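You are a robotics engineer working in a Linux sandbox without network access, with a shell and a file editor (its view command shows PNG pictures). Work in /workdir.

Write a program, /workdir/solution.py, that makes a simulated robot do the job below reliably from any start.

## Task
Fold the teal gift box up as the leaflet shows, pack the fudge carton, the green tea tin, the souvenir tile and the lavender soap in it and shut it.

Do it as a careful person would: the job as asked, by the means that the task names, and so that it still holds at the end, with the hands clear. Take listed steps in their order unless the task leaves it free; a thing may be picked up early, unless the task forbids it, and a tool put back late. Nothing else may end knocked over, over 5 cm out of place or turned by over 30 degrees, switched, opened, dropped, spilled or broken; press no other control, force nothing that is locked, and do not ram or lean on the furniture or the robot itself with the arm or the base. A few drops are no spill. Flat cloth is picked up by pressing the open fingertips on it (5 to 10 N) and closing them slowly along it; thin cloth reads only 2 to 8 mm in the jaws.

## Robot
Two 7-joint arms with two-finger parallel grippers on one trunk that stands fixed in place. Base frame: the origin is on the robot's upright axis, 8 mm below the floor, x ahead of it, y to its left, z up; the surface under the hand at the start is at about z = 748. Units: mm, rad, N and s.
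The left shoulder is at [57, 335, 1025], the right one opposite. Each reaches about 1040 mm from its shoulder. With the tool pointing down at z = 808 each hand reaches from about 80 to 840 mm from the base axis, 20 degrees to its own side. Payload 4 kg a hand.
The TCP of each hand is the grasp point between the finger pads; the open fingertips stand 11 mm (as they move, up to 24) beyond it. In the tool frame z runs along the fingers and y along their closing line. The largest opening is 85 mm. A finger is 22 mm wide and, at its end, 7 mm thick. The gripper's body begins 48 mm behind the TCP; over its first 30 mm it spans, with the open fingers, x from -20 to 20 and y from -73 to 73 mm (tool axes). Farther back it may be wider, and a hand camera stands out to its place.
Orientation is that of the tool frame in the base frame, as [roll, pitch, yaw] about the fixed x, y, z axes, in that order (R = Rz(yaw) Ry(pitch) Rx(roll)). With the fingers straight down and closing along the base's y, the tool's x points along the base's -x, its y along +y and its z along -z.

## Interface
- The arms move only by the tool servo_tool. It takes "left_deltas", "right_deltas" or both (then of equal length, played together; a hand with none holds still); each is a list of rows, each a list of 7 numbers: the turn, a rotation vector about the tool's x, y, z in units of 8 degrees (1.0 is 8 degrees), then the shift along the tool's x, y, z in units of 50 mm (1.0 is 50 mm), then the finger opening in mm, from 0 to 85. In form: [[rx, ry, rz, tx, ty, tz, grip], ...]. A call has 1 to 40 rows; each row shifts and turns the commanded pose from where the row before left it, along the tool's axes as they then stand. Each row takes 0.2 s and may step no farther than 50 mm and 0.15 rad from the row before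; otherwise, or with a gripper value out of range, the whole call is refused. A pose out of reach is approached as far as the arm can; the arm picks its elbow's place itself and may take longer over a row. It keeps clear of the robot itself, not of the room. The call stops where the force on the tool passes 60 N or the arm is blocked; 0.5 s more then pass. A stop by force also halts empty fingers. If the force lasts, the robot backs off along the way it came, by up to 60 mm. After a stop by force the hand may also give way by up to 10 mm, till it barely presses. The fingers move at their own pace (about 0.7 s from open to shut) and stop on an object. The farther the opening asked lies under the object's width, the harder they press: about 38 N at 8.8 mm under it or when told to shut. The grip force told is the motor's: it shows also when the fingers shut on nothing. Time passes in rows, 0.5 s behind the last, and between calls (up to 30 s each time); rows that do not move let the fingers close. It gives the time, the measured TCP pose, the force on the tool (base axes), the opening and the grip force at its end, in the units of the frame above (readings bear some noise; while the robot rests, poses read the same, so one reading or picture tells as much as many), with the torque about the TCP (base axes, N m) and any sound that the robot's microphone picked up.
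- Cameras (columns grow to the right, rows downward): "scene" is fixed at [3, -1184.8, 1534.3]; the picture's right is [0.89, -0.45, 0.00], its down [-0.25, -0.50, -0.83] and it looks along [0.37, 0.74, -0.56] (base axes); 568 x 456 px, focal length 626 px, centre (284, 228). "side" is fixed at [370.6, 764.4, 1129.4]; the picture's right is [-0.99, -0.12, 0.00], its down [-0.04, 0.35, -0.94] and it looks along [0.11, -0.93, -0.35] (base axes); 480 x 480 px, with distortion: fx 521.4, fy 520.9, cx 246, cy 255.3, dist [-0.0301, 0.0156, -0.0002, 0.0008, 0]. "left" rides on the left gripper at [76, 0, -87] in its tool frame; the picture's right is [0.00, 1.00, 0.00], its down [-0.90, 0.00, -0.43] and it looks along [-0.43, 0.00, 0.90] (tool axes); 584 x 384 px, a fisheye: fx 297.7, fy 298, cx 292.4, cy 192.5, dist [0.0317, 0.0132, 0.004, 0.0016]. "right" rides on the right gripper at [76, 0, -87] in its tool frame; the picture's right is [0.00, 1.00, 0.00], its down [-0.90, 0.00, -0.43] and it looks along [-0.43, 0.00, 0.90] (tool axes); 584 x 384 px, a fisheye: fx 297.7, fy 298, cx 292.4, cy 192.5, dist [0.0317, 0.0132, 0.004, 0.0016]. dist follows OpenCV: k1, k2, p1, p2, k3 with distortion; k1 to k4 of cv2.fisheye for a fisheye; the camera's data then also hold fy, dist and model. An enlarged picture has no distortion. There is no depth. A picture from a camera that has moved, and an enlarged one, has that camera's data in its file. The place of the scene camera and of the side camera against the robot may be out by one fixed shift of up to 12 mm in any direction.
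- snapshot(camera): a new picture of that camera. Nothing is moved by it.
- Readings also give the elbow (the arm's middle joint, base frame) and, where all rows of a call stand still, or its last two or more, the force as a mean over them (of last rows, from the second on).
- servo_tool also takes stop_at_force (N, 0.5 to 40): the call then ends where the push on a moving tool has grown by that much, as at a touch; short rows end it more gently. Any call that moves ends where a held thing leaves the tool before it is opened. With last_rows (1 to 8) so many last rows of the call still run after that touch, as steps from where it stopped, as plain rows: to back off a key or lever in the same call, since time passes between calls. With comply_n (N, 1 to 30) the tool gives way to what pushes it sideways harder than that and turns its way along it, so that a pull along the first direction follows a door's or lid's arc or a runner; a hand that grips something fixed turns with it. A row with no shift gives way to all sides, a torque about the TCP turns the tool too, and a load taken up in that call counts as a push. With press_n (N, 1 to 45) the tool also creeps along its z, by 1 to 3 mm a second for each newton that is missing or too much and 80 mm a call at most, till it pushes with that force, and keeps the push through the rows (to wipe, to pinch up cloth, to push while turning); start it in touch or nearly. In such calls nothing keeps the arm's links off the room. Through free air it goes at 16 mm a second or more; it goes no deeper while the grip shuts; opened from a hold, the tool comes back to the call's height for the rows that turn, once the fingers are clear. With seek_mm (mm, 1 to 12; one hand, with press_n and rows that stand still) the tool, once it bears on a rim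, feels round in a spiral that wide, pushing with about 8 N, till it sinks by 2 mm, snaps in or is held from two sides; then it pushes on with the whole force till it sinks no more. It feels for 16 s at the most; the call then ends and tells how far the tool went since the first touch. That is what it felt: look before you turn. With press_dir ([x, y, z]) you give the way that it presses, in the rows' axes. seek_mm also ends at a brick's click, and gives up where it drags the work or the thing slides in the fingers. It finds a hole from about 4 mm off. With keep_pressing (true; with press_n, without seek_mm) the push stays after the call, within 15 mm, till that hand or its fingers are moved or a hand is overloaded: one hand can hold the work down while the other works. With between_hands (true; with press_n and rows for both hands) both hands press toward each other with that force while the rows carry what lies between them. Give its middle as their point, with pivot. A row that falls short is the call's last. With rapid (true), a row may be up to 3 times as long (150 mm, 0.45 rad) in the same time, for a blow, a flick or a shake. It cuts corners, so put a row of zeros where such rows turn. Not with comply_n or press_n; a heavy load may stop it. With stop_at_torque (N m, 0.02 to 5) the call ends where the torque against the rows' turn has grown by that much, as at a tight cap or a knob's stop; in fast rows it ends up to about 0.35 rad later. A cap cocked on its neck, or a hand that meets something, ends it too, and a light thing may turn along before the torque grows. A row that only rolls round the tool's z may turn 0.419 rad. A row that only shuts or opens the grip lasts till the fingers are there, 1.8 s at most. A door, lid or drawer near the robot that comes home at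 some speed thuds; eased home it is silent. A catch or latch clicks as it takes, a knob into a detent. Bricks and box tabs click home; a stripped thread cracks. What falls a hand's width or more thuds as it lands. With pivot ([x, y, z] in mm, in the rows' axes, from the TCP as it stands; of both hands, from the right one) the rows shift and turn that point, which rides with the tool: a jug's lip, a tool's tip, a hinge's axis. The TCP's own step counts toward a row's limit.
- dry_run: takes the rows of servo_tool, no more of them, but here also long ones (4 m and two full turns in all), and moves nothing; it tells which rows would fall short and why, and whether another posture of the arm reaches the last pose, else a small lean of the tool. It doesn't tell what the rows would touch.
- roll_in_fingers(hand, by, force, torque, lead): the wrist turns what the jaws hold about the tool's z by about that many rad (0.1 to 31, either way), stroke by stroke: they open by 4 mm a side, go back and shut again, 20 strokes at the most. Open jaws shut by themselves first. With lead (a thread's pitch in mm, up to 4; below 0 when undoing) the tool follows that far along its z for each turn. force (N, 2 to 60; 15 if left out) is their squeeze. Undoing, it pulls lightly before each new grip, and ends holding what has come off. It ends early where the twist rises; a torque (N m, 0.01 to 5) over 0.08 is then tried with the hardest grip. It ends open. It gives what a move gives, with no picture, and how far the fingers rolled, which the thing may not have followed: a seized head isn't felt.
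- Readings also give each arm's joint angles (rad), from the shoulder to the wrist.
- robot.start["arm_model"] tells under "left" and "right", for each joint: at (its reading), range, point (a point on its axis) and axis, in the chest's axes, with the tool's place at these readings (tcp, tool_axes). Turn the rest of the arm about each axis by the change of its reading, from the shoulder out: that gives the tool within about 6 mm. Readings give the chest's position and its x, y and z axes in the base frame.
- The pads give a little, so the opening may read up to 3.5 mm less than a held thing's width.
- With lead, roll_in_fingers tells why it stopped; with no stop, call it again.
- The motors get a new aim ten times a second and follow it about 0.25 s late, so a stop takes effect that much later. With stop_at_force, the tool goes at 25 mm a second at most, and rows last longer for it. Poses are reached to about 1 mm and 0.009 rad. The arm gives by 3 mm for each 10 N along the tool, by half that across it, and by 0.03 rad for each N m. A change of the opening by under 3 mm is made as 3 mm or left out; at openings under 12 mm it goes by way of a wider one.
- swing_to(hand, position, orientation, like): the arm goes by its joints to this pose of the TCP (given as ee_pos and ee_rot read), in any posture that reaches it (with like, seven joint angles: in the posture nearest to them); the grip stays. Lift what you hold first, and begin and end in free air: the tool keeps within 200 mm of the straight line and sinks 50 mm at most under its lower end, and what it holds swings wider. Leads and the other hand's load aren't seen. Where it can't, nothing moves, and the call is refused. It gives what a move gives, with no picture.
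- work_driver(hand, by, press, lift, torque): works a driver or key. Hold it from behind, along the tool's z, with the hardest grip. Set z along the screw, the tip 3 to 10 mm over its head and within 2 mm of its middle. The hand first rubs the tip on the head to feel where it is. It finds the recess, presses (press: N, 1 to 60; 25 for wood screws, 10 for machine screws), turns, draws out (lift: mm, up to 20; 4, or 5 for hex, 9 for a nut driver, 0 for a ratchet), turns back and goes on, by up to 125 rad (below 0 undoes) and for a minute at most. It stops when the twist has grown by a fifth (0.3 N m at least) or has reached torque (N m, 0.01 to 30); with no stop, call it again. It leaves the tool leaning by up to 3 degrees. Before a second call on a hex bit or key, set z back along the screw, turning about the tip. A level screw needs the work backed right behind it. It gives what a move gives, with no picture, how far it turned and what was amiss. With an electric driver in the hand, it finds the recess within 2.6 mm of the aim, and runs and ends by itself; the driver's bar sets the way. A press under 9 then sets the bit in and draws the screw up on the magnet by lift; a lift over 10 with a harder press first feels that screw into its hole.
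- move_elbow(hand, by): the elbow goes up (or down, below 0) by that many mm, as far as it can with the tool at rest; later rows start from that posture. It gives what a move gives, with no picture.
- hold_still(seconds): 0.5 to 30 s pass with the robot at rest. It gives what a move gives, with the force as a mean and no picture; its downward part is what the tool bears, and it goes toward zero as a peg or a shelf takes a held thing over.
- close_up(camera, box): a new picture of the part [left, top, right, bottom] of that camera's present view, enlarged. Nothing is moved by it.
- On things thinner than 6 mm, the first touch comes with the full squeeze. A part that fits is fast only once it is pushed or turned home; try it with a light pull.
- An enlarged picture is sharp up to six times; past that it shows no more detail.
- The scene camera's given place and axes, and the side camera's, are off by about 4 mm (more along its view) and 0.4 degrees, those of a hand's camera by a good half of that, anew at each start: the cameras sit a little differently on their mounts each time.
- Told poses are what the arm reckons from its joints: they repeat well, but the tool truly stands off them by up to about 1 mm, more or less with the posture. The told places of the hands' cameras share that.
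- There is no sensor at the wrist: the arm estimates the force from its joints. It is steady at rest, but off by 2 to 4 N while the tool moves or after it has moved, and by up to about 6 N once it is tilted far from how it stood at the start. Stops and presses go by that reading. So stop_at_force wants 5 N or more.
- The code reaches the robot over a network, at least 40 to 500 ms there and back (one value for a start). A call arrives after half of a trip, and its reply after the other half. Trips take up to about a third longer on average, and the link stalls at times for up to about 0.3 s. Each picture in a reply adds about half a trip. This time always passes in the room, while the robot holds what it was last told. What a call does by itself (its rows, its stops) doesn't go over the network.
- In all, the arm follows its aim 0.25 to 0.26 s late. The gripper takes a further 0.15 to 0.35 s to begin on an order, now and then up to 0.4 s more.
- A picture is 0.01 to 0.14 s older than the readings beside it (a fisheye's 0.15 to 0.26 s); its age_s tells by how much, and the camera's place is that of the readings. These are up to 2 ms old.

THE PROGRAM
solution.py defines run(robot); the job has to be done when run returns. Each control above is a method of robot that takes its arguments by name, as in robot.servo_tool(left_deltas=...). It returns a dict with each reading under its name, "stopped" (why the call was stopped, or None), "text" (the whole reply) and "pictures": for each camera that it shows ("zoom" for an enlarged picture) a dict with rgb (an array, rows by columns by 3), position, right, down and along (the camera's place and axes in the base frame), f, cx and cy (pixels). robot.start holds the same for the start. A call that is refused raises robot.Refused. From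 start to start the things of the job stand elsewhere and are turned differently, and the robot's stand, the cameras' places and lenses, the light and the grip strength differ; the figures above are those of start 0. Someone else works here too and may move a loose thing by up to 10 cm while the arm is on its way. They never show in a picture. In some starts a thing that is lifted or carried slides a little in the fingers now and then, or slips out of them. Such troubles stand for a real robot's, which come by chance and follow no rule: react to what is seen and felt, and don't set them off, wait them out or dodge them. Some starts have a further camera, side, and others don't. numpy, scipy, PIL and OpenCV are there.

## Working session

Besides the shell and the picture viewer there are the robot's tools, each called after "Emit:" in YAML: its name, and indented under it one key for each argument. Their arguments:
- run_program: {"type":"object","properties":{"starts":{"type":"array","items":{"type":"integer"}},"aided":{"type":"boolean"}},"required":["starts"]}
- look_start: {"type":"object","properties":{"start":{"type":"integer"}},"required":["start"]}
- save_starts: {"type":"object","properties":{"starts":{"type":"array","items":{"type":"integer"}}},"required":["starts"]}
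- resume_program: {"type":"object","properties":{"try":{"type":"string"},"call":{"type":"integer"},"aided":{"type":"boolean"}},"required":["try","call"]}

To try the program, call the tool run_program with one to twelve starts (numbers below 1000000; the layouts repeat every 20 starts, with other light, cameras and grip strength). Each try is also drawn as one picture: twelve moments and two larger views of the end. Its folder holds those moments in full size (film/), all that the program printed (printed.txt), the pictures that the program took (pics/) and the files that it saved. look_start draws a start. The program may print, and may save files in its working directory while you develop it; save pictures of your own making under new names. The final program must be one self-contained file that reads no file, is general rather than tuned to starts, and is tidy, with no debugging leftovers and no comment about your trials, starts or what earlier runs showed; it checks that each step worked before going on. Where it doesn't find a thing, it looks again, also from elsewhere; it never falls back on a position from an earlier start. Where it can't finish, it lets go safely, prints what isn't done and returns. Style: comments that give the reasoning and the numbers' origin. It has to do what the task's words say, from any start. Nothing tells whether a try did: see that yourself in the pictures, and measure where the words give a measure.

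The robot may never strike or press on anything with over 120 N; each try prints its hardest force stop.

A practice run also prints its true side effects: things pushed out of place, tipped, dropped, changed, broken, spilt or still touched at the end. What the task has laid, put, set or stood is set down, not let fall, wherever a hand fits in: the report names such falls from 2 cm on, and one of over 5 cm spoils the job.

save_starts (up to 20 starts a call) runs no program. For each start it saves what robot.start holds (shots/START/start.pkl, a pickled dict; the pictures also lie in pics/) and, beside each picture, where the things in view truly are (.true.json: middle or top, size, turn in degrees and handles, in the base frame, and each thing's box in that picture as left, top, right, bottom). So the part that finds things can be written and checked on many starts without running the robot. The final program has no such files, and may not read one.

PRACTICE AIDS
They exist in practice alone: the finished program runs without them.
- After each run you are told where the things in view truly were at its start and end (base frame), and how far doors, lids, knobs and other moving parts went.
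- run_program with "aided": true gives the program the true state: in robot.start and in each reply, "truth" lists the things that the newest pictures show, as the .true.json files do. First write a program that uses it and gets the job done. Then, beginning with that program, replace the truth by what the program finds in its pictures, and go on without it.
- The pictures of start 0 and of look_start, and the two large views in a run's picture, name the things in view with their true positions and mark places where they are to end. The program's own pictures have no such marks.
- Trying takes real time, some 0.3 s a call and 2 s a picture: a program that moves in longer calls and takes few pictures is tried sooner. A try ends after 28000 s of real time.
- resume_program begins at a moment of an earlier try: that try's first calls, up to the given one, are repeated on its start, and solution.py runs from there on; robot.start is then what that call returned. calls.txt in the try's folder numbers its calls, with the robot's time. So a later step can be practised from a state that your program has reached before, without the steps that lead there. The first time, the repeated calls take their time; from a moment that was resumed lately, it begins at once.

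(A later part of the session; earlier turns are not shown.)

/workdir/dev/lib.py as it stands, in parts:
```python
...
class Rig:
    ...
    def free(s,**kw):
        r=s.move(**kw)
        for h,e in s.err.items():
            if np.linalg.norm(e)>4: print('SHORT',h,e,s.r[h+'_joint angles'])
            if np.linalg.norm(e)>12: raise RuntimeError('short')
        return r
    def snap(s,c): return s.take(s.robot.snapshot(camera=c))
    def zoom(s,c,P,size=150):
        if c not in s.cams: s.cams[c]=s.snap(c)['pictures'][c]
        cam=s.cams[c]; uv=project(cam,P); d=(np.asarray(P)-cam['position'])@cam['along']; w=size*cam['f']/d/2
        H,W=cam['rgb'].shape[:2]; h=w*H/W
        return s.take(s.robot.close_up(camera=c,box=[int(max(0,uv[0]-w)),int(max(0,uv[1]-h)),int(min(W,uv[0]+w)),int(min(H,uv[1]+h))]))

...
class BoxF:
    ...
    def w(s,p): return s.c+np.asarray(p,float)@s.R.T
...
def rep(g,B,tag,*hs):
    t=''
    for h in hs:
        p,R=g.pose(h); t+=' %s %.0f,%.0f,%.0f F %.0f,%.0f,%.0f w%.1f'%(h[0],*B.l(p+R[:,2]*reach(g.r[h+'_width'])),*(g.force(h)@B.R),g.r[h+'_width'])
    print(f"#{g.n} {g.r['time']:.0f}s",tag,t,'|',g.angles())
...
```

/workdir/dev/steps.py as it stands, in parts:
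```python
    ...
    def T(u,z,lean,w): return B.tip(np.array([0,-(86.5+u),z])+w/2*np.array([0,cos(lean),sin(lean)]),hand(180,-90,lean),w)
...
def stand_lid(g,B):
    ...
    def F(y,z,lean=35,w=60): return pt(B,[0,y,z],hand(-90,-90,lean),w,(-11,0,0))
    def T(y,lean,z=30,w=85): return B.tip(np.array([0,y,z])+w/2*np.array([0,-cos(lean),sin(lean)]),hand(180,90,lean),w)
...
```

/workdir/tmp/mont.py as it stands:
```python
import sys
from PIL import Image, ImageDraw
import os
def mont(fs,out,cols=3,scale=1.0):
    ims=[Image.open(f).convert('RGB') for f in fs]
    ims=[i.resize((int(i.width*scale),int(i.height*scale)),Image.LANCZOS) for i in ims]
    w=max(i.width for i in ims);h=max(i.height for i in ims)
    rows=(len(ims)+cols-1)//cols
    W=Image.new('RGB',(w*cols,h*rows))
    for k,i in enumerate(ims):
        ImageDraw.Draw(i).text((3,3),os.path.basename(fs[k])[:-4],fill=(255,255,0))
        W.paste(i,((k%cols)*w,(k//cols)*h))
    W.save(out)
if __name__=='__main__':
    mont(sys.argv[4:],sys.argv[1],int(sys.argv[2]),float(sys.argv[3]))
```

```bash
cd /workdir && cat dev/steps.py && cat dev/e7.py dev/e8.py && cat last.sh
```

```text
def boxf(g,z):
    if type(g.robot).__name__=="Mock" and g.robot.B is not None: return g.robot.B
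    b=g.T['teal gift box']; return BoxF([*b['centre'][:2],z],D(b['yaw']))
def sin(a): return np.sin(D(a))
def cos(a): return np.cos(D(a))
def wait(g,t):
    g.take(g.robot.hold_still(seconds=t)); g.save()
def toolpt(g,B,h,off=(0,0,0)):
    p,R=g.pose(h); return B.l(p+R@(np.array(off,float)+[0,0,reach(g.r[h+'_width'])]))
def hold(g,B,x,y,lean=36,h='right',z=-8):
    RB=hand(-90,90,lean); p=toolpt(g,B,h)
    if p[2]<30:
        P,R=g.pose(h); g.move(**{h:(P+[0,0,25],R,40)},step=10); g.sync(h)
        g.free(**{h:[B.tip([x,y,35],RB,40),B.tip([x,y,18],RB,40)]})
    else: g.free(**{h:[B.tip([x,y,90],RB,40),B.tip([x,y,18],RB,40)]})
    g.move(**{h:B.tip([x,y,z],RB,40)},step=4); rep(g,B,'hold',h)
def side(g,B,sx,over=159,y=0,h='left'):
    az=0 if sx>0 else 180; nm='lr'[sx>0]+'s'
    def P(u,z,lean=0,y=y): return pt(B,[sx*(91.5+u),y,z],hand(az,az,lean),0,(-11,0,0))
    def A(a,r=42): return P(r*cos(a)-sin(a),1.5+r*sin(a)+cos(a))
    def arc(z): return np.sqrt(55**2-z*z)
    g.free(**{h:[P(63,90,y=-110),P(63,60),P(63,10)]})
    g.move(**{h:[P(61,-1.5),P(55,-2),P(43,-3)]},step=4); rep(g,B,'edge',h)
    g.move(**{h:[P(arc(z)-13,z) for z in(3,8,13,19)]},step=2); rep(g,B,'19',h)
    g.move(**{h:[P(arc(z)-12,z) for z in(27,35)]},step=4); rep(g,B,'35',h)
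    g.move(**{h:[P(46,38),P(62,30),P(62,5,10)]},step=10)
    B=boxf(g,B.c[2])
    g.move(**{h:[P(47,5,10),P(42,16,10),P(35,24,10),P(22,32,10),P(0,35),A(110),A(130)]},step=7)
    g.move(**{h:[A(145),A(over)]},step=4); rep(g,B,'over',h); expect(B,**{nm:150})
    wait(g,8); rep(g,B,'held',h)
    g.move(**{h:[A(140),A(115),P(10,42)]},step=12); expect(B,**{nm:89})
    g.move(**{h:[P(20,90),P(20,90,y=-110)]}); rep(g,B,'rel')
def ear(g,B,h,sx,sy,over=150,hold=6):
    R=hand(180,90*sy,15 if sy>0 else 0)
    def P(a,z=26,r=42,gap=0):
        a=D(a); d=np.array([-sx*np.sin(a),sy*np.cos(a),0]); n=np.array([sx*np.cos(a),sy*np.sin(a),0])
        ext=11*abs(n[0])+12*abs(n[1])
        return B.tip(np.array([sx*91.5,sy*83.3,z])+d*r+n*(ext+1.5+gap),R)
    g.free(**{h:[P(-40,90),P(-40)]})
    g.move(**{h:[P(a) for a in np.linspace(-40,over,14)]},step=16); rep(g,B,'ear',h)
    wait(g,hold)
    g.move(**{h:[P(over-20),P(105),P(80),P(70),P(70,80)]},step=20); rep(g,B,'rel')
    expect(B,**{'lr'[sx>0]+'fb'[sy>0]+'e':86})
    if sy<0:
        def S(x,z): return B.tip([sx*x,-60,z],R)
        g.move(**{h:[S(130,80),S(130,35)]}); g.move(**{h:S(100,35)},step=6); rep(g,B,'touch',h)
        g.move(**{h:[S(120,35),S(120,90)]},step=20); rep(g,B,'rel')
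def front(g,B,h='left',skip=False):
    def P(u,z,lean=0): return pt(B,[0,-(86.5+u),z],hand(-90,-90,lean),0,(-11,0,0))
    if not skip:
        g.free(**{h:[P(60,100),P(125,60),P(125,10)]})
        g.move(**{h:[P(121,-1.5),P(115,-2),P(109,-3),P(108,12)]},step=3); rep(g,B,'edge',h)
        g.move(**{h:[P(105,24),P(100,38),P(93,50)]},step=5)
    g.move(**{h:[P(83,56),P(72,59),P(62,59),P(54,58)]},step=5); rep(g,B,'bent',h)
    wait(g,2)
    def G(fw,al,w,s=36): return B.tip([0,-(86.5+55*cos(fw)+s*cos(al)),1.5+55*sin(fw)+s*sin(al)],hand(180,-90,90-al),w)
    g.move(**{h:[P(70,72),P(90,80)]},step=15); rep(g,B,'rel',h)
    expect(B,wt=45)
    g.free(**{h:[G(0,55,50,85),G(0,55,50,42)]},step=25)
    g.move(**{h:G(0,55,0,42)}); rep(g,B,'pinch',h)
    g.move(**{h:[G(fw,55+fw*.6,0,42) for fw in range(10,91,10)]},step=12); rep(g,B,'up',h)
    wait(g,4)
    g.move(**{h:[G(fw,55+fw*.6,0,42) for fw in (80,70,60,50)]},step=15)
    g.move(**{h:G(50,85,50,42)}); g.move(**{h:G(50,85,60,80)}); rep(g,B,'rel',h)
    expect(B,fw=50,wt=35)
def roll(g,B,h='left'):
    def T(u,z,lean,w): return B.tip(np.array([0,-(86.5+u),z])+w/2*np.array([0,cos(lean),sin(lean)]),hand(180,-90,lean),w)
    g.free(**{h:[T(120,90,30,60),T(115,28,50,60)]})
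    g.move(**{h:T(40,31,50,60)},step=10); rep(g,B,'vert',h); expect(B,fw=90,wt=60)
    g.move(**{h:T(3,31,50,60)},step=6); rep(g,B,'60',h); expect(B,wt=90,iw=90)
    g.zoom('scene',B.w([0,-80,50]),260)
    g.move(**{h:T(3,35,25,50)},turn=.07); rep(g,B,'90',h)
    g.move(**{h:T(2,33,0,40)},turn=.07); rep(g,B,'124',h)
    g.zoom('side',B.w([0,-80,40]),220)
    for z,w in((27,35),(22,30),(18,24),(16,18)):
        g.move(**{h:T(1.5,z,0,w)},step=2); rep(g,B,(z,w),h)
    g.zoom('side',B.w([0,-80,40]),220)
    P,R,_=T(1.5,16,0,9.6); g.move(**{h:(P,R,0)}); wait(g,.5); rep(g,B,'shut',h)
    g.zoom('side',B.w([0,-80,40]),220)

def wallgrip(B,w,z=18,tilt=0,dy=0):
    y=4.7; return B.tip([0,-88+dy+y*cos(tilt)-z*sin(tilt),y*sin(tilt)+z*cos(tilt)],hand(180,-90,tilt),max(w,9.6))[:2]+(w,)
def lidgrip(B,a,w,s=-16,fl=0,r=218):
    return B.tip([0,86.5+r*cos(a)+s*cos(a+fl),1.5+r*sin(a)+s*sin(a+fl)],hand(180,90,90-a-fl),w)
def raise_lid(g,B):
    g.free(right=[B.tip([0,300,150],hand(180,90,40),70),lidgrip(B,18,70,70)])
    g.move(left=wallgrip(B,0,tilt=14),turn=.06); rep(g,B,'tilt','left'); expect(B,bw=18)
    g.zoom('scene',B.w([0,200,50]),400)
    g.free(right=lidgrip(B,18,70,-8),step=20)
    g.move(left=wallgrip(B,0,15),turn=.06); rep(g,B,'level','left')
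    g.move(right=lidgrip(B,18,0)); rep(g,B,'pinch','right'); expect(B,bw=90)
    g.move(right=[lidgrip(B,a,0) for a in range(26,91,8)],step=35,turn=.15); rep(g,B,'up','right','left')
    g.move(right=lidgrip(B,90,0,r=210),step=3); rep(g,B,'press','right')
    g.move(left=wallgrip(B,30)); g.move(left=wallgrip(B,30,90)); rep(g,B,'rel','right')
def wing(g,B,sx,over=165,h='left'):
    def P(u,v,hook=25,lean=33 if sx>0 else 40,z=165):
        az=-90+sx*hook; return pt(B,[sx*(87+u),86.5-v,z],hand(az+sx*90,az,lean),0,(-11,0,0))
    def A(a,r=34): return P(r*cos(a),r*sin(a)+.5,0,np.interp(a,[90,150],[42,55]),155)
    g.free(**{h:[P(40,130,10,30,150),P(66,40),P(62,-14)]})
    g.move(**{h:P(34,-14)},step=6); rep(g,B,'edge',h,'right')
    g.move(**{h:[P(33,0),P(29,15)]},step=6); rep(g,B,'mid',h,'right')
    g.move(**{h:[P(18,27,15,40),A(90),A(120)]},step=7); rep(g,B,'120',h,'right'); expect(B,**{'lr'[sx>0]+'lw':150})
    g.move(**{h:[A(145),A(over)]},step=5); rep(g,B,'over',h,'right')
    wait(g,7)
    g.move(**{h:[A(145),A(120),A(90),P(20,45,0,40,155),P(20,130,0,30,150)]},step=15); rep(g,B,'rel'); expect(B,**{'lr'[sx>0]+'lw':95})
def flap(g,B):
    g.free(left=[wallgrip(B,45,90),wallgrip(B,45,18)]); g.move(left=wallgrip(B,0,18)); rep(g,B,'pinch','left')
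    g.move(right=[lidgrip(B,a,0) for a in(90,82,74,66,58,54)],step=35,turn=.15); expect(B,bw=54)
    g.move(right=lidgrip(B,54,24)); g.move(right=lidgrip(B,54,24,14),step=15); g.move(right=lidgrip(B,54,0,14)); rep(g,B,'regrip','right')
    g.move(right=[lidgrip(B,54-t*34,0,14,t*108) for t in np.linspace(.1,1,10)]); rep(g,B,'flap','right','left')
    wait(g,5)
    g.move(right=[lidgrip(B,20+t*32,0,14,108-t*48) for t in np.linspace(.2,1,5)])
    g.move(right=lidgrip(B,52,40,14,60)); g.move(right=lidgrip(B,52,40,75,60)); rep(g,B,'rel'); expect(B,lf=60)
def stand_lid(g,B):
    def P(a,r=185,gap=0): 
        lean=np.interp(a,[20,90],[75,45])
        return B.tip([0,86.5+r*cos(a)+(14+gap)*sin(a),1.5+r*sin(a)-(14+gap)*cos(a)],hand(180,90,lean),0)
    g.free(right=[B.tip([0,350,170],hand(180,90,30),0),P(20,270),P(20)])
    g.move(right=[P(a) for a in range(30,101,10)]); rep(g,B,'stand','right'); expect(B,bw=54,l=18)
    wait(g,6)
    g.move(right=[P(85),P(70),P(55),P(40,230)]); rep(g,B,'rel')
    g.move(left=wallgrip(B,30)); g.move(left=wallgrip(B,30,90))
def shut(g,B):
    def F(y,z,lean=35,w=60): return pt(B,[0,y,z],hand(-90,-90,lean),w,(-11,0,0))
    def T(y,lean,z=30,w=85): return B.tip(np.array([0,y,z])+w/2*np.array([0,-cos(lean),sin(lean)]),hand(180,90,lean),w)
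    g.free(left=[F(-105,100,10),F(-100,48),F(-89,45)],right=[T(270,60,60),T(230,60)])
    g.move(right=T(130,60),step=15); rep(g,B,'130','right','left'); expect(B,bw=90,l=50)
    g.move(right=T(100,57),step=6); rep(g,B,'100','right','left')
    g.move(right=T(88,55),step=4); rep(g,B,'41','right','left'); expect(B,l=66)
    g.move(right=T(88,42),turn=.06); rep(g,B,'25','right','left')
    g.zoom('scene',B.w([0,0,70]),350); g.zoom('side',B.w([0,0,70]),300)
    def H(e): return np.array([86.5-163*cos(e),56.5+163*sin(e)])
    def A(e,d,r=33,lean=25): return F(*(H(e)+r*np.array([-cos(d),-sin(d)])),lean)
    g.free(left=[F(-125,50),F(-125,125,25),A(25,0)])
    g.move(left=[A(25,d) for d in(30,50,70,90)],step=6); rep(g,B,'flap','right','left'); expect(B,lf=110)
    g.zoom('side',B.w([0,0,70]),300)
    g.move(left=A(13.7,90),right=T(88,31),step=5); rep(g,B,'in','right','left'); expect(B,l=84,lf=95)
    g.move(right=T(88,24),turn=.04); rep(g,B,'6','right','left')
    g.zoom('side',B.w([0,0,70]),300)
    g.move(left=[F(-100,66,25),F(-100,110,20),F(-55,110,10)])
    g.move(left=F(-55,53,10),step=8); rep(g,B,'press','right','left')
    g.move(right=T(130,24,80)); wait(g,8)
    g.move(left=[F(-55,90,10),F(-130,150,10)],step=15); wait(g,2); rep(g,B,'end')
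    g.zoom('scene',B.w([0,0,50]),300); g.zoom('side',B.w([0,0,50]),300); rep(g,B,'end')
def run(robot):
    g=Rig(robot); z=g.T['teal gift box']['foot_top_z'][0]; B=boxf(g,z); expect(B)
    hold(g,B,25,35); g.snap('scene'); side(g,B,-1)
    B=boxf(g,z); hold(g,B,-25,35); side(g,B,1)
    B=boxf(g,z); hold(g,B,0,55,42,z=-3); B=boxf(g,z)
    ear(g,B,'left',1,-1); ear(g,B,'left',-1,-1); g.snap('side')
    B=boxf(g,z); front(g,B); roll(g,B)
def run(robot):
    g=Rig(robot); B=BoxF([429,95,745],D(180)); h='left'; expect(B,ls=90,rs=90,lfe=90,rfe=90,fw=90,wt=90,iw=90,lbe=85,rbe=85,llw=97,rlw=97,lf=56,l=18,bw=17)
    if g.r['time']==0: g.move(right=lidgrip(B,52,40,75,60),left=wallgrip(B,10))
    HIDE.extend(['front','side','inner','top']); g.snap('left')
    stand_lid(g,B); g.snap('left'); rep(g,B,''); B=boxf(g,745); shut(g,B)
#!/bin/bash
d=$(ls -d /workdir/runs/* | tail -1); echo $d; cut -c1-${W:-260} $d/log.txt | head -${1:-200}
z=$(ls $d/pics/*zoom.png 2>/dev/null); [ -n "$z" ] && python3 /workdir/tmp/mont.py /workdir/tmp/m.png ${C:-4} ${S:-0.8} $z
```

```bash
cd /workdir && cat dev/model.py dev/mock.py && cat tmp/rect.py tmp/truth.py tmp/mont.py; ls runs runs/025_start7
```

```text
import numpy as np, pickle, functools
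from scipy.spatial.transform import Rotation as Rot
from scipy.spatial import cKDTree
def reach(w): return 24-56.9+np.sqrt(57.15**2-(w/2-5.3)**2)
def boxpts(lo,hi,d=5):
    g=[np.linspace(a,b,max(2,int(abs(b-a)/d)+1)) for a,b in zip(lo,hi)]
    P=np.stack(np.meshgrid(*g,indexing='ij'),-1); m=np.ones(P.shape[:3],bool); m[1:-1,1:-1,1:-1]=False
    return P[m]
def bar(a,b,hx,r,d=5):
    a,b=np.array(a,float),np.array(b,float); L=np.linalg.norm(b-a); u=(b-a)/L; n=np.array([-u[1],u[0]])
    P=boxpts([-hx,-r*.7,-r],[hx,L+r*.7,r],d); yz=a+P[:,1:2]*u+P[:,2:3]*n
    return np.column_stack([P[:,0],yz])
def cyl(r0,r1,z0,z1,d=7):
    out=[]
    for t in np.linspace(0,1,int(abs(z1-z0)/d)+2):
        r=r0+(r1-r0)*t; a=np.linspace(0,2*np.pi,int(2*np.pi*r/d),endpoint=False); out.append(np.column_stack([r*np.cos(a),r*np.sin(a),0*a+z0+(z1-z0)*t]))
    return np.vstack(out)
@functools.lru_cache(None)
def handparts(w):
    t=reach(w); h=w/2; P={}
    kn=(np.interp(w,[0,45,85],[57,62,62]),np.interp(w,[0,85],[-63,-87]))
    f={'pad':boxpts([-11,h,t-37.5],[11,h+7,t],2.5),'back':boxpts([-7.5,h+7,t-40],[7.5,h+14,t-6],2.5),'foll':bar([h+7,t-44],[h+25,t-50],13.5,6.5,3),
       'coup':bar([h+25,t-50],kn,13.5,6,4),'inner':bar([h+7,t-44],[12.7,-77],19.5,5.5,4),'drv':bar(kn,[31,-83],8,7)}
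    for k,v in f.items(): P[k]=np.vstack([v,v*[1,-1,1]])
    P['palm']=np.vstack([boxpts([-15,-20,-70],[15,20,-48]),boxpts([-15,-41,-100],[15,41,-70])])
    P['body']=np.vstack([cyl(20,38,-84,-92),cyl(38,38,-92,-180),cyl(38,46,-180,-240,10),cyl(46,46,-240,-345,10)])
    P['xbox']=boxpts([-56,-18,-122],[-28,18,-77])
    P['cam']=np.vstack([boxpts([-13,-14,-26],[13,14,0])@Rot.from_euler('y',-25.5,degrees=True).as_matrix().T+[78,0,-82],boxpts([38,-5,-122],[76,5,-105])])
    P['vis']=boxpts([30,-45,-168],[84,45,-138],7)
    return P
@functools.lru_cache(None)
def handpts(w):
    P=handparts(w); return np.vstack(list(P.values())),np.concatenate([[k]*len(v) for k,v in P.items()])
class Kin:
    def __init__(s,start,h):
        m=start['arm_model'][h]; s.q0=np.array(m['at']); s.lim=np.array(m['range']); C=np.array(start['chest axes']).T; c=np.array(start['chest position'])
        s.pt=np.array(m['point'])@C.T+c; s.ax=np.array(m['axis'])@C.T; s.ax/=np.linalg.norm(s.ax,axis=1,keepdims=True); s.p=C@m['tcp']+c; s.R=Rot.from_matrix(C@np.array(m['tool_axes']).T).as_matrix()
    def fk(s,q):
        R=np.eye(3); t=np.zeros(3); pts=[];axs=[]; Q=Rot.from_rotvec(s.ax*(q-s.q0)[:,None]).as_matrix()
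        for i in range(7):
            pts.append(R@s.pt[i]+t); axs.append(R@s.ax[i]); t=t+R@(s.pt[i]-Q[i]@s.pt[i]); R=R@Q[i]
        return R@s.p+t,R@s.R,np.array(pts),np.array(axs)
    def ik(s,q,P,Rt,it=12,gain=0.0):
        q=np.array(q,float)
        for k in range(it):
            p,R,pts,axs=s.fk(q); e=np.r_[(P-p)/300,Rot.from_matrix(Rt@R.T).as_rotvec()]
            J=np.vstack([np.cross(axs,p-pts).T/300,axs.T]); Ji=J.T@np.linalg.inv(J@J.T+1e-4*np.eye(6))
            push=np.maximum(0,s.lim[:,0]+.25-q)-np.maximum(0,q-s.lim[:,1]+.25)
            dq=Ji@e+(np.eye(7)-Ji@J)@(push*.5+(gain*(s.q0-q)*[1,1,1,1,1,1,0] if k==0 else 0))
            q=np.clip(q+dq*min(1,.3/np.abs(dq).max()) if np.abs(dq).max()>0 else q,s.lim[:,0],s.lim[:,1])
            if np.abs(e).max()<3e-4 and k>1: break
        p,R,_,_=s.fk(q); return q,max(np.linalg.norm(P-p),300*Rot.from_matrix(Rt@R.T).magnitude())
def mir(P,sx=1,sy=1): return [(x*sx,y*sy) for x,y in P]
def sym(P): return P+mir(P,-1)[::-1]
EAR=[(94.5,83.3),(145,83.3),(145,124),(135.5,143),(94.5,143)]
WING=[(87,148),(96,150),(105,156),(114,166),(124,181),(133,200),(133,280),(87,297)]
PANELS={'base':(None,None,None,sym([(91.5,-86.5),(91.5,86.5)])),
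 'fw':('base',(0,-86.5),(-1,0),sym([(93,-86.5),(93,-141.5)])),'wt':('fw',(0,-141.5),(-1,0),sym([(89,-141.5),(89,-148.1)])),'iw':('wt',(0,-148.1),(-1,0),sym([(89,-148.1),(86.3,-201.8)])),
 'bw':('base',(0,86.5),(1,0),sym([(91,86.5),(91,141.5)])),'l':('bw',(0,141.5),(1,0),sym([(87,141.5),(87,304.5)])),'lf':('l',(0,304.5),(1,0),sym([(82,304.5),(70,350.5)]))}
for n,sx in(('l',-1),('r',1)):
    PANELS[n+'s']=('base',(sx*91.5,0),(0,-sx),mir([(91.5,-83.3),(146.5,-83.3),(146.5,83.3),(91.5,83.3)],sx))
    PANELS[n+'fe']=(n+'s',(0,-83.3),(-1,0),mir(EAR,sx,-1)); PANELS[n+'be']=(n+'s',(0,83.3),(1,0),mir(EAR,sx))
    PANELS[n+'lw']=('l',(sx*87,0),(0,-sx),mir(WING,sx))
def fold(name,P,ang):
    P=np.array(P,float)
    while PANELS[name][0]:
        par,pv,ax,_=PANELS[name]; pv=np.array([*pv,1.5]); P=Rot.from_rotvec(np.array([*ax,0.])*np.radians(ang.get(name,0))).apply(P-pv)+pv; name=par
    return P
@functools.lru_cache(None)
def panelpts(name,d=4):
    import cv2
    poly=np.array(PANELS[name][3],np.float32); lo,hi=poly.min(0),poly.max(0)
    return np.array([(x,y,1.5) for x in np.linspace(lo[0],hi[0],int((hi[0]-lo[0])/d)+2) for y in np.linspace(lo[1],hi[1],int((hi[1]-lo[1])/d)+2) if cv2.pointPolygonTest(poly,(float(x),float(y)),True)>-.5])
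import sys,json; sys.path[:0]=['/workdir/dev','/workdir/tmp']
from model import *
from truth import truth
H=('left','right')
def segd(a,b,c,d):
    t=np.linspace(0,1,15)[:,None]; return np.linalg.norm((a+(b-a)*t)[:,None]-(c+(d-c)*t)[None],axis=-1).min()
class Mock:
    class Refused(Exception): pass
    mock=True
    def __init__(s,n,quiet=False):
        s.start=pickle.load(open(f'/workdir/shots/{n}/start.pkl','rb')); s.start['truth']=list(truth(n).values())
        s.K={h:Kin(s.start,h) for h in H}; s.q={h:s.K[h].q0 for h in H}; s.c={h:(np.array(s.start[h+'_ee_pos']),Rot.from_euler('xyz',s.start[h+'_ee_rot']).as_matrix()) for h in H}
        s.w={h:85 for h in H}; s.t=0; s.n=0; s.B=None; s.ang={}; s.z=truth(n)['teal gift box']['foot_top_z'][0]; s.quiet=quiet; s.log=[]; s.tag=''
    def reply(s):
        r=dict(s.start); r['time']=s.t; r['text']=''; s.n+=1
        for h in H:
            r[h+'_ee_pos']=list(s.c[h][0]); r[h+'_ee_rot']=list(Rot.from_matrix(s.c[h][1]).as_euler('xyz')); r[h+'_width']=s.w[h]; r[h+'_joint angles']=list(s.q[h])
        return r
    def check(s,M,moving):
        def put(k,v,info):
            if k not in M or v<M[k][0]: M[k]=(round(float(v),1),info)
        P={};N={};J={}
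        for h in H:
            p,N[h]=handpts(int(s.w[h])); P[h]=p@s.c[h][1].T+s.c[h][0]; J[h]=s.K[h].fk(s.q[h])[2]
        d,i=cKDTree(P['left']).query(P['right'],distance_upper_bound=40); k=d.argmin()
        if d[k]<40: put('hands',d[k],f"L:{N['left'][i[k]]} R:{N['right'][k]}")
        put('arms',min(segd(J['left'][a],J['left'][a+2],J['right'][b],J['right'][b+2]) for a in(1,3) for b in(1,3))-105,'')
        for h,o in(H,H[::-1]):
            t=np.linspace(0,1,12)[:,None]; put('arms',cKDTree(P[h][::5]).query(J[o][3]+(J[o][5]-J[o][3])*t)[0].min()-52,h+' hand')
        for h in moving:
            m=~np.isin(N[h],['pad','back']); k=P[h][m,2].argmin(); put('table',P[h][m][k,2]-s.z,h+':'+N[h][m][k])
            mg=np.minimum(s.q[h]-s.K[h].lim[:,0],s.K[h].lim[:,1]-s.q[h]); put('joint',np.degrees(mg.min()),f'{h}:q{mg.argmin()+1}')
            if s.B is not None:
                key=(tuple(sorted(s.ang.items())),id(s.B))
                if getattr(s,'key',None)!=key:
                    s.key=key; s.bn=np.concatenate([[n]*len(panelpts(n)) for n in PANELS]); s.bt=cKDTree(s.B.w(np.vstack([fold(n,panelpts(n),s.ang) for n in PANELS])))
                d,i=s.bt.query(P[h][m],distance_upper_bound=15); k=d.argmin()
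                if d[k]<15: put('box',d[k]-1.5,f'{h}:{N[h][m][k]}-{s.bn[i[k]]}')
    def servo_tool(s,left_deltas=None,right_deltas=None,**kw):
        rows={h:r for h,r in zip(H,(left_deltas,right_deltas)) if r}; M={}; n=len(next(iter(rows.values())))
        for k in range(n):
            for h,r in rows.items():
                r=np.array(r[k]); p,R=s.c[h]; assert np.linalg.norm(r[:3])*np.radians(8)<=.15 and np.linalg.norm(r[3:6])<=1 and 0<=r[6]<=85
                s.c[h]=(p+R@r[3:6]*50,R@Rot.from_rotvec(r[:3]*np.radians(8)).as_matrix()); s.w[h]=r[6]
                s.q[h],e=s.K[h].ik(s.q[h],*s.c[h],gain=.05)
                if e>2 and e>-M.get('short',(0,))[0]: M['short']=(-round(e),h)
            if k%2==0 or k==n-1: s.check(M,rows)
        s.t+=n*.2+1; r=s.reply(); s.log.append((s.n,s.tag,M))
        lim=dict(hands=18,arms=25,table=25,joint=8,box=5,short=0); bad={k:v for k,v in M.items() if v[0]<lim[k]}
        if bad and not s.quiet: print('   !!',s.n,' '.join(f'{k}={v[0]}({v[1]})' for k,v in bad.items()))
        return r
    def __getattr__(s,k):
        if k in('snapshot','close_up','hold_still'): return lambda **kw: s.reply()
        raise AttributeError(k)
if __name__=='__main__':
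    ns={'__name__':'lib'}; exec(open('/workdir/solution.py').read(),ns); m=Mock(int(sys.argv[1]))
    ns['rep']=lambda g,B,tag,*a: print(f'#{m.n} {tag}',end='; ')
    def expect(B,**k): m.B=B; m.ang.update(k)
    ns['expect']=expect
    ns['run'](m); print('time',m.t)
import sys,json,glob; sys.path.insert(0,'dev')
from lib import *
from PIL import Image
def load(f):
    c=json.load(open(f[:-4]+'.json')); c['rgb']=np.array(Image.open(f).convert('RGB'))
    for k in('position','right','down','along'): c[k]=np.array(c[k])
    return c
def rect(cam,c,yaw,xr,yr,s):
    X,Y=np.meshgrid(np.arange(xr[0],xr[1],1/s),np.arange(yr[0],yr[1],1/s),indexing='ij')
    P=np.stack([X,Y,0*X],-1)@rz(yaw).T+c
    uv=project(cam,P).astype(np.float32)-0.5
    return cv2.remap(cam['rgb'],uv[...,0],uv[...,1],cv2.INTER_CUBIC)
if __name__=='__main__':
    fs=sorted(glob.glob('runs/003_start0/pics/*zoom.png'))[:8]
    out=None
    for f in fs:
        cam=load(f); im=rect(cam,np.array([434,-49.4,751]),D(-175.4),(-170,170),(-230,380),3)
        out=im if out is None else np.where(out.sum(-1,keepdims=True)>30,out,im)
    for x in range(-150,151,50): cv2.putText(out,str(x),(2,(x+170)*3),0,.5,(255,255,0)); cv2.line(out,(0,(x+170)*3),(40,(x+170)*3),(255,255,0))
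    for y in range(-200,380,50): cv2.putText(out,str(y),((y+230)*3,15),0,.5,(255,255,0)); cv2.line(out,((y+230)*3,0),((y+230)*3,40),(255,255,0))
    Image.fromarray(out).save('tmp/r.png')
import json,glob
def truth(s):
    T={}
    for f in sorted(glob.glob(f'/workdir/shots/{s}/pics/*.true.json')):
        for t in json.load(open(f))['things']:
            t=dict(t); t.pop('box',None); T[t['name']]=t
    return T
if __name__=='__main__':
    for k,v in truth(0).items(): print(v)
    for s in range(20):
        T=truth(s)
        print('---',s)
        for k,v in T.items():
            if 'moves' not in v: print('  ',k, v.get('centre',v.get('top')), v.get('size'), v.get('yaw'), v.get('foot_top_z'))
import sys
from PIL import Image, ImageDraw
import os
def mont(fs,out,cols=3,scale=1.0):
    ims=[Image.open(f).convert('RGB') for f in fs]
    ims=[i.resize((int(i.width*scale),int(i.height*scale)),Image.LANCZOS) for i in ims]
    w=max(i.width for i in ims);h=max(i.height for i in ims)
    rows=(len(ims)+cols-1)//cols
    W=Image.new('RGB',(w*cols,h*rows))
    for k,i in enumerate(ims):
        ImageDraw.Draw(i).text((3,3),os.path.basename(fs[k])[:-4],fill=(255,255,0))
        W.paste(i,((k%cols)*w,(k//cols)*h))
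    W.save(out)
if __name__=='__main__':
    mont(sys.argv[4:],sys.argv[1],int(sys.argv[2]),float(sys.argv[3]))
runs:
002_start13
003_start0
004_start0
005_start0
006_start0
007_start0
008_start0
009_start0
010_start0
011_start11
012_start11
013_start11
014_start11
015_start11
016_start11
017_start11
018_start11
019_start11
020_start11
021_start11
022_start10
022_start11
022_start7
023_start7
024_start7
025_start7

runs/025_start7:
calls.txt
film
film.png
log.txt
pics
printed.txt
solution.py
state.pkl
```

Emit:
resume_program:
  try: "025_start7"
  call: 147
  aided: true

```text
start 7: the program ran to its end; ended at 400 s after 31 calls; force stops 0; side effects: gr box lid is still touched; picture: runs/026_start7/film.png
truly, at the start (base frame, mm): teal gift box middle [415.0, 56.0, 747.0], turned -179.0 degrees; fudge carton middle [367.0, 354.0, 755.0], turned 56.0 degrees; teal gift box inside top [415.0, 54.0, 748.0], turned -179.0 degrees; green tea tin middle [621.0, 294.0, 756.0], turned 114.0 degrees; souvenir tile middle [516.0, 304.0, 753.0], turned 115.0 degrees; lavender soap middle [543.0, -505.0, 755.0], turned -20.0 degrees; teal gift box back wall middle [416.0, -58.0, 747.0], turned to -0.0 degrees (shut 90.0, open 0.0); teal gift box left back ear middle [535.0, -55.0, 747.0], turned to 0.0 degrees (shut 90.0, open 0.0); teal gift box lid middle [418.0, -167.0, 747.0], turned to 0.0 degrees (shut 90.0, open 0.0); teal gift box left lid wing middle [526.0, -170.0, 747.0], turned to 0.0 degrees (shut 90.0, open 0.0); teal gift box inner wall middle [413.0, 231.0, 747.0], turned to -0.0 degrees (shut 90.0, open 0.0); teal gift box left side middle [534.0, 57.0, 747.0], turned to 0.0 degrees (shut 90.0, open 0.0); teal gift box wall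 top middle [413.0, 201.0, 747.0], turned to -0.0 degrees (shut 90.0, open 0.0); teal gift box right back ear middle [297.0, -58.0, 747.0], turned to 0.0 degrees (shut 90.0, open 0.0); teal gift box right lid wing middle [309.0, -172.0, 747.0], turned to 0.0 degrees (shut 90.0, open 0.0); teal gift box front wall middle [414.0, 170.0, 747.0], turned to -0.0 degrees (shut 90.0, open 0.0)
truly, at the end (base frame, mm): teal gift box middle [427.0, 224.0, 747.0], turned 179.0 degrees; fudge carton middle [367.0, 361.0, 755.0], turned 53.0 degrees; teal gift box inside top [427.0, 223.0, 748.0], turned 179.0 degrees; green tea tin middle [621.0, 294.0, 756.0], turned 114.0 degrees; souvenir tile middle [520.0, 336.0, 753.0], turned 89.0 degrees; lavender soap middle [543.0, -505.0, 755.0], turned -20.0 degrees; teal gift box lid middle [425.0, 73.0, 864.0], turned to 21.3 degrees (shut 90.0, open 0.0); teal gift box left lid wing middle [509.0, 90.0, 875.0], turned to 96.8 degrees (shut 90.0, open 0.0); teal gift box lid flap middle [424.0, 58.0, 959.0], turned to 58.2 degrees (shut 90.0, open 0.0); teal gift box wall top middle [429.0, 308.0, 802.0], turned to 85.1 degrees (shut 90.0, open 0.0); teal gift box right lid wing middle [340.0, 93.0, 875.0], turned to 96.3 degrees (shut 90.0, open 0.0); teal gift box back wall middle [425.0, 119.0, 767.0], turned to 48.2 degrees (shut 90.0, open 0.0); teal gift box inner wall middle [429.0, 304.0, 775.0], turned to 94.1 degrees (shut 90.0, open 0.0); teal gift box front wall middle [429.0, 311.0, 774.0], turned to 89.5 degrees (shut 90.0, open 0.0); teal gift box left side middle [519.0, 223.0, 774.0], turned to 88.9 degrees (shut 90.0, open 0.0); teal gift box right side middle [335.0, 226.0, 774.0], turned to 89.0 degrees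 (shut 90.0, open 0.0)
truly, parts that move: teal gift box back wall turns from 90 (shut) to 0 (open) degrees: -0 at the start, -0 to 65.7 on the way, 48.2 at the end; teal gift box left back ear turns from 90 (shut) to 0 (open) degrees: 0 at the start, -20.8 to 143.7 on the way, 86.1 at the end; teal gift box lid turns from 90 (shut) to 0 (open) degrees: 0 at the start, -1 to 36.2 on the way, 21.3 at the end; teal gift box left lid wing turns from 90 (shut) to 0 (open) degrees: 0 at the start, 0 to 163.8 on the way, 96.8 at the end; teal gift box inner wall turns from 90 (shut) to 0 (open) degrees: -0 at the start, -0 to 100.9 on the way, 94.1 at the end; teal gift box left side turns from 90 (shut) to 0 (open) degrees: 0 at the start, 0 to 90.4 on the way, 88.9 at the end; teal gift box wall top turns from 90 (shut) to 0 (open) degrees: -0 at the start, -0 to 86.1 on the way, 85.1 at the end; teal gift box right back ear turns from 90 (shut) to 0 (open) degrees: 0 at the start, -13.9 to 143.5 on the way, 86.2 at the end
```

```bash
cd /workdir && C=3 S=0.9 ./last.sh
```

```text
/workdir/runs/026_start7
#3 347s stand  r -1,70,185 F 3,1,2 w0.0 | lbe=84 llw=97 l=30 lf=56 rbe=84 rlw=96 box 429 95 747 -180 t0
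#5 357s rel  | lbe=84 llw=97 l=16 lf=56 rbe=84 rlw=96 box 429 95 747 -180 t0
#8 360s   | lbe=84 llw=97 l=16 lf=56 rbe=84 rlw=96 box 430 95 747 -180 t0
#10 366s 130  r -1,110,65 F 2,1,1 w85.3 l -0,-98,39 F -3,-0,3 w60.5 | bw=40 lbe=84 llw=97 l=19 lf=58 rbe=84 rlw=96 box 430 184 747 180 t0
#11 368s 100  r -1,78,65 F 2,1,2 w85.3 l -0,-98,39 F -3,0,3 w60.5 | bw=47 lbe=84 llw=97 l=20 lf=58 rbe=84 rlw=96 box 429 198 747 179 t0
#12 369s 41  r -1,65,64 F 2,-0,0 w85.3 l -0,-98,39 F -3,0,3 w60.5 | bw=48 lbe=86 llw=97 l=20 lf=58 rbe=86 rlw=96 box 430 209 747 179 t0
#13 371s 25  r -2,57,58 F 2,-0,2 w85.3 l -0,-98,39 F -3,-0,3 w60.5 | bw=50 lbe=86 llw=97 l=21 lf=58 rbe=86 rlw=96 box 429 217 747 179 t0
#19 376s flap  r -1,58,57 F 2,-0,0 w85.3 l 0,-71,88 F -1,0,2 w60.5 | bw=50 lbe=86 llw=97 l=21 lf=58 rbe=86 rlw=96 box 429 218 747 179 t0
#21 378s in  r -2,53,51 F 2,0,0 w85.3 l -0,-82,57 F -2,1,3 w60.5 | bw=55 lbe=87 llw=97 l=22 lf=58 rbe=87 rlw=96 box 429 220 747 179 t0
#22 380s 6  r -1,49,47 F 1,-1,1 w85.3 l -0,-82,57 F -2,0,3 w60.5 | bw=58 lbe=87 llw=97 l=22 lf=58 rbe=87 rlw=96 box 428 223 747 179 t0
#25 384s press  r -1,50,46 F 2,0,1 w85.3 l 0,-65,51 F -0,-0,3 w60.5 | bw=57 lbe=87 llw=97 l=22 lf=58 rbe=87 rlw=96 box 428 224 747 179 t0
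#29 399s end  | bw=48 lbe=86 llw=97 l=21 lf=58 rbe=86 rlw=96 box 427 224 747 179 t0
#31 399s end  | bw=48 lbe=86 llw=97 l=21 lf=58 rbe=86 rlw=96 box 427 224 747 179 t0
```

View /workdir/tmp/m.png

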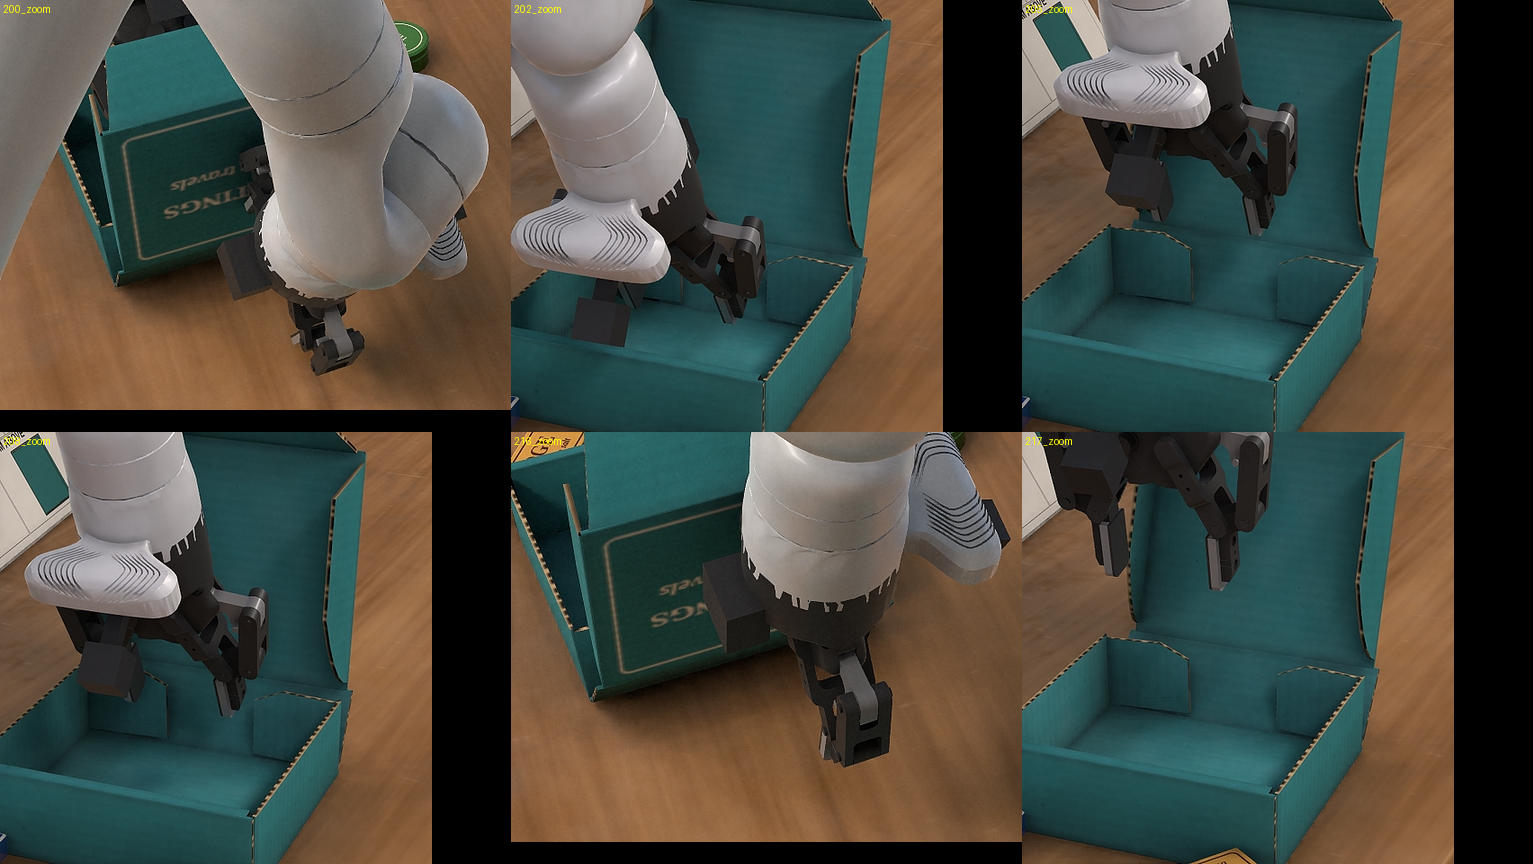

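```bash
cd /workdir && ls runs/026_start7/film runs/026_start7/pics | head -80; cat runs/026_start7/calls.txt | tail -35 | cut -c1-150
```

```text
runs/026_start7/film:
00_205s.png
01_216s.png
02_232s.png
03_262s.png
04_276s.png
05_294s.png
06_310s.png
07_328s.png
08_347s.png
09_371s.png
10_394s.png
11_400s.png

runs/026_start7/pics:
184_left.json
184_left.png
192_left.json
192_left.png
199_scene.json
199_scene.png
200_zoom.json
200_zoom.png
201_side.json
201_side.png
202_zoom.json
202_zoom.png
205_zoom.json
205_zoom.png
208_zoom.json
208_zoom.png
216_zoom.json
216_zoom.png
217_zoom.json
217_zoom.png
144 335.9 s hold_still
145 337.6 s servo_tool
146 339.0 s servo_tool
147 340.1 s servo_tool
148 340.2 s snapshot
149 344.3 s servo_tool
150 347.4 s servo_tool
151 354.0 s hold_still
152 357.0 s servo_tool
153 358.4 s servo_tool
154 359.5 s servo_tool
155 359.6 s snapshot
156 363.8 s servo_tool
157 365.9 s servo_tool
158 367.8 s servo_tool
159 369.3 s servo_tool
160 370.8 s servo_tool
161 371.0 s snapshot
162 371.3 s close_up
163 371.6 s snapshot
164 371.8 s close_up
165 373.4 s servo_tool
166 375.9 s servo_tool
167 376.1 s close_up
168 378.2 s servo_tool
169 379.7 s servo_tool
170 379.9 s close_up
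171 381.7 s servo_tool
172 384.0 s servo_tool
173 385.1 s servo_tool
174 393.7 s hold_still
175 396.4 s servo_tool
176 399.1 s hold_still
177 399.2 s close_up
178 399.5 s close_up
```

View /workdir/runs/026_start7/film.png

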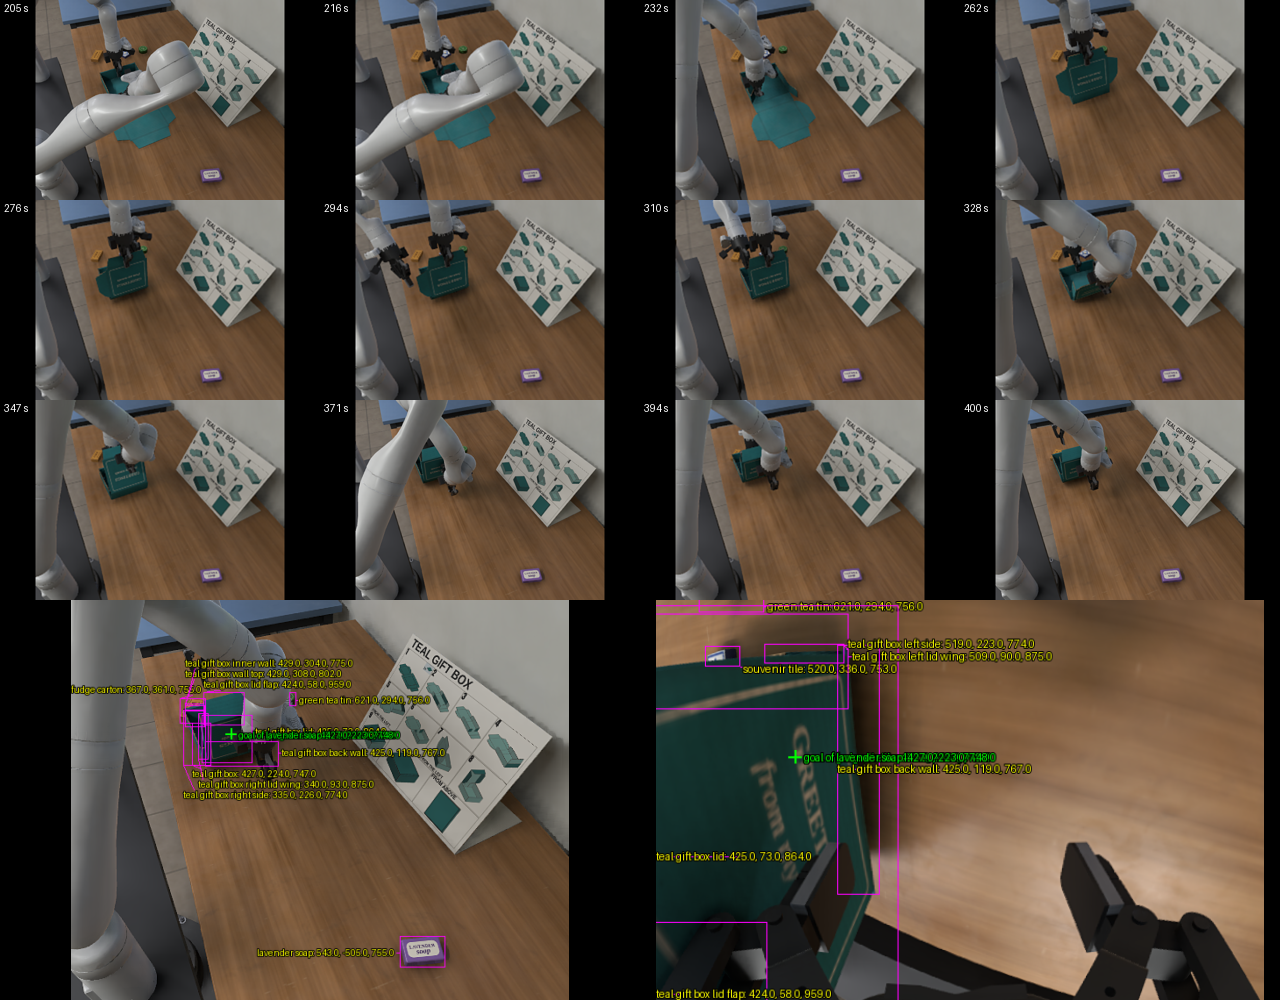

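```bash
cd /workdir && python3 - <<'E'
s=open('dev/steps.py').read()
s=s.replace("g.free(left=[F(-105,100,10),F(-100,48),F(-89,45)],right=[T(270,60,60),T(230,60)])","g.free(left=[F(-105,100,10),F(-100,48),F(-89,45)]); g.zoom('scene',B.w([0,100,70]),450); rep(g,B,'block','right','left'); g.free(right=[T(330,60,80),T(290,60)])")
open('dev/steps.py','w').write(s)
s=open('dev/e8.py').read()
s=s.replace("stand_lid(g,B); g.snap('left'); ","")
open('dev/e8.py','w').write(s)
E
cat dev/lib.py dev/steps.py dev/e8.py > solution.py
```

```text
(no output)
```

Emit:
resume_program:
  try: "026_start7"
  call: 154
  aided: true

```text
start 7: the program ran to its end; ended at 403 s after 26 calls; force stops 0; side effects: none; picture: runs/027_start7/film.png
truly, at the start (base frame, mm): teal gift box middle [415.0, 56.0, 747.0], turned -179.0 degrees; fudge carton middle [367.0, 354.0, 755.0], turned 56.0 degrees; teal gift box inside top [415.0, 54.0, 748.0], turned -179.0 degrees; green tea tin middle [621.0, 294.0, 756.0], turned 114.0 degrees; souvenir tile middle [516.0, 304.0, 753.0], turned 115.0 degrees; lavender soap middle [543.0, -505.0, 755.0], turned -20.0 degrees; teal gift box back wall middle [416.0, -58.0, 747.0], turned to -0.0 degrees (shut 90.0, open 0.0); teal gift box left back ear middle [535.0, -55.0, 747.0], turned to 0.0 degrees (shut 90.0, open 0.0); teal gift box lid middle [418.0, -167.0, 747.0], turned to 0.0 degrees (shut 90.0, open 0.0); teal gift box left lid wing middle [526.0, -170.0, 747.0], turned to 0.0 degrees (shut 90.0, open 0.0); teal gift box inner wall middle [413.0, 231.0, 747.0], turned to -0.0 degrees (shut 90.0, open 0.0); teal gift box left side middle [534.0, 57.0, 747.0], turned to 0.0 degrees (shut 90.0, open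 0.0); teal gift box wall top middle [413.0, 201.0, 747.0], turned to -0.0 degrees (shut 90.0, open 0.0); teal gift box right back ear middle [297.0, -58.0, 747.0], turned to 0.0 degrees (shut 90.0, open 0.0); teal gift box right lid wing middle [309.0, -172.0, 747.0], turned to 0.0 degrees (shut 90.0, open 0.0); teal gift box front wall middle [414.0, 170.0, 747.0], turned to -0.0 degrees (shut 90.0, open 0.0)
truly, at the end (base frame, mm): teal gift box middle [428.0, 99.0, 747.0], turned 180.0 degrees; fudge carton middle [367.0, 354.0, 755.0], turned 56.0 degrees; teal gift box inside top [428.0, 97.0, 748.0], turned 180.0 degrees; green tea tin middle [621.0, 294.0, 756.0], turned 114.0 degrees; souvenir tile middle [516.0, 304.0, 753.0], turned 115.0 degrees; lavender soap middle [543.0, -505.0, 755.0], turned -20.0 degrees; teal gift box back wall middle [428.0, 11.0, 774.0], turned to 87.9 degrees (shut 90.0, open 0.0); teal gift box left back ear middle [490.0, 15.0, 774.0], turned to 89.6 degrees (shut 90.0, open 0.0); teal gift box right back ear middle [366.0, 16.0, 774.0], turned to 89.6 degrees (shut 90.0, open 0.0); teal gift box lid middle [428.0, 92.0, 798.0], turned to 94.4 degrees (shut 90.0, open 0.0); teal gift box wall top middle [428.0, 182.0, 802.0], turned to 85.2 degrees (shut 90.0, open 0.0); teal gift box left lid wing middle [513.0, 94.0, 777.0], turned to 96.6 degrees (shut 90.0, open 0.0); teal gift box front wall middle [429.0, 186.0, 774.0], turned to 89.5 degrees (shut 90.0, open 0.0); teal gift box right lid wing middle [344.0, 95.0, 777.0], turned to 96.1 degrees (shut 90.0, open 0.0); teal gift box inner wall middle [428.0, 178.0, 775.0], turned to 94.1 degrees (shut 90.0, open 0.0); teal gift box left side middle [520.0, 99.0, 774.0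], turned to 89.7 degrees (shut 90.0, open 0.0)
truly, parts that move: teal gift box back wall turns from 90 (shut) to 0 (open) degrees: -0 at the start, -0 to 90.5 on the way, 87.9 at the end; teal gift box left back ear turns from 90 (shut) to 0 (open) degrees: 0 at the start, 0 to 90 on the way, 89.6 at the end; teal gift box lid turns from 90 (shut) to 0 (open) degrees: 0 at the start, 0 to 94.5 on the way, 94.4 at the end; teal gift box left lid wing turns from 90 (shut) to 0 (open) degrees: 0 at the start, 0 to 96.9 on the way, 96.6 at the end; teal gift box inner wall turns from 90 (shut) to 0 (open) degrees: -0 at the start, -0 to 95 on the way, 94.1 at the end; teal gift box left side turns from 90 (shut) to 0 (open) degrees: 0 at the start, 0 to 89.7 on the way, 89.7 at the end; teal gift box wall top turns from 90 (shut) to 0 (open) degrees: -0 at the start, -0 to 85.5 on the way, 85.2 at the end; teal gift box right back ear turns from 90 (shut) to 0 (open) degrees: 0 at the start, 0 to 90 on the way, 89.6 at the end
```

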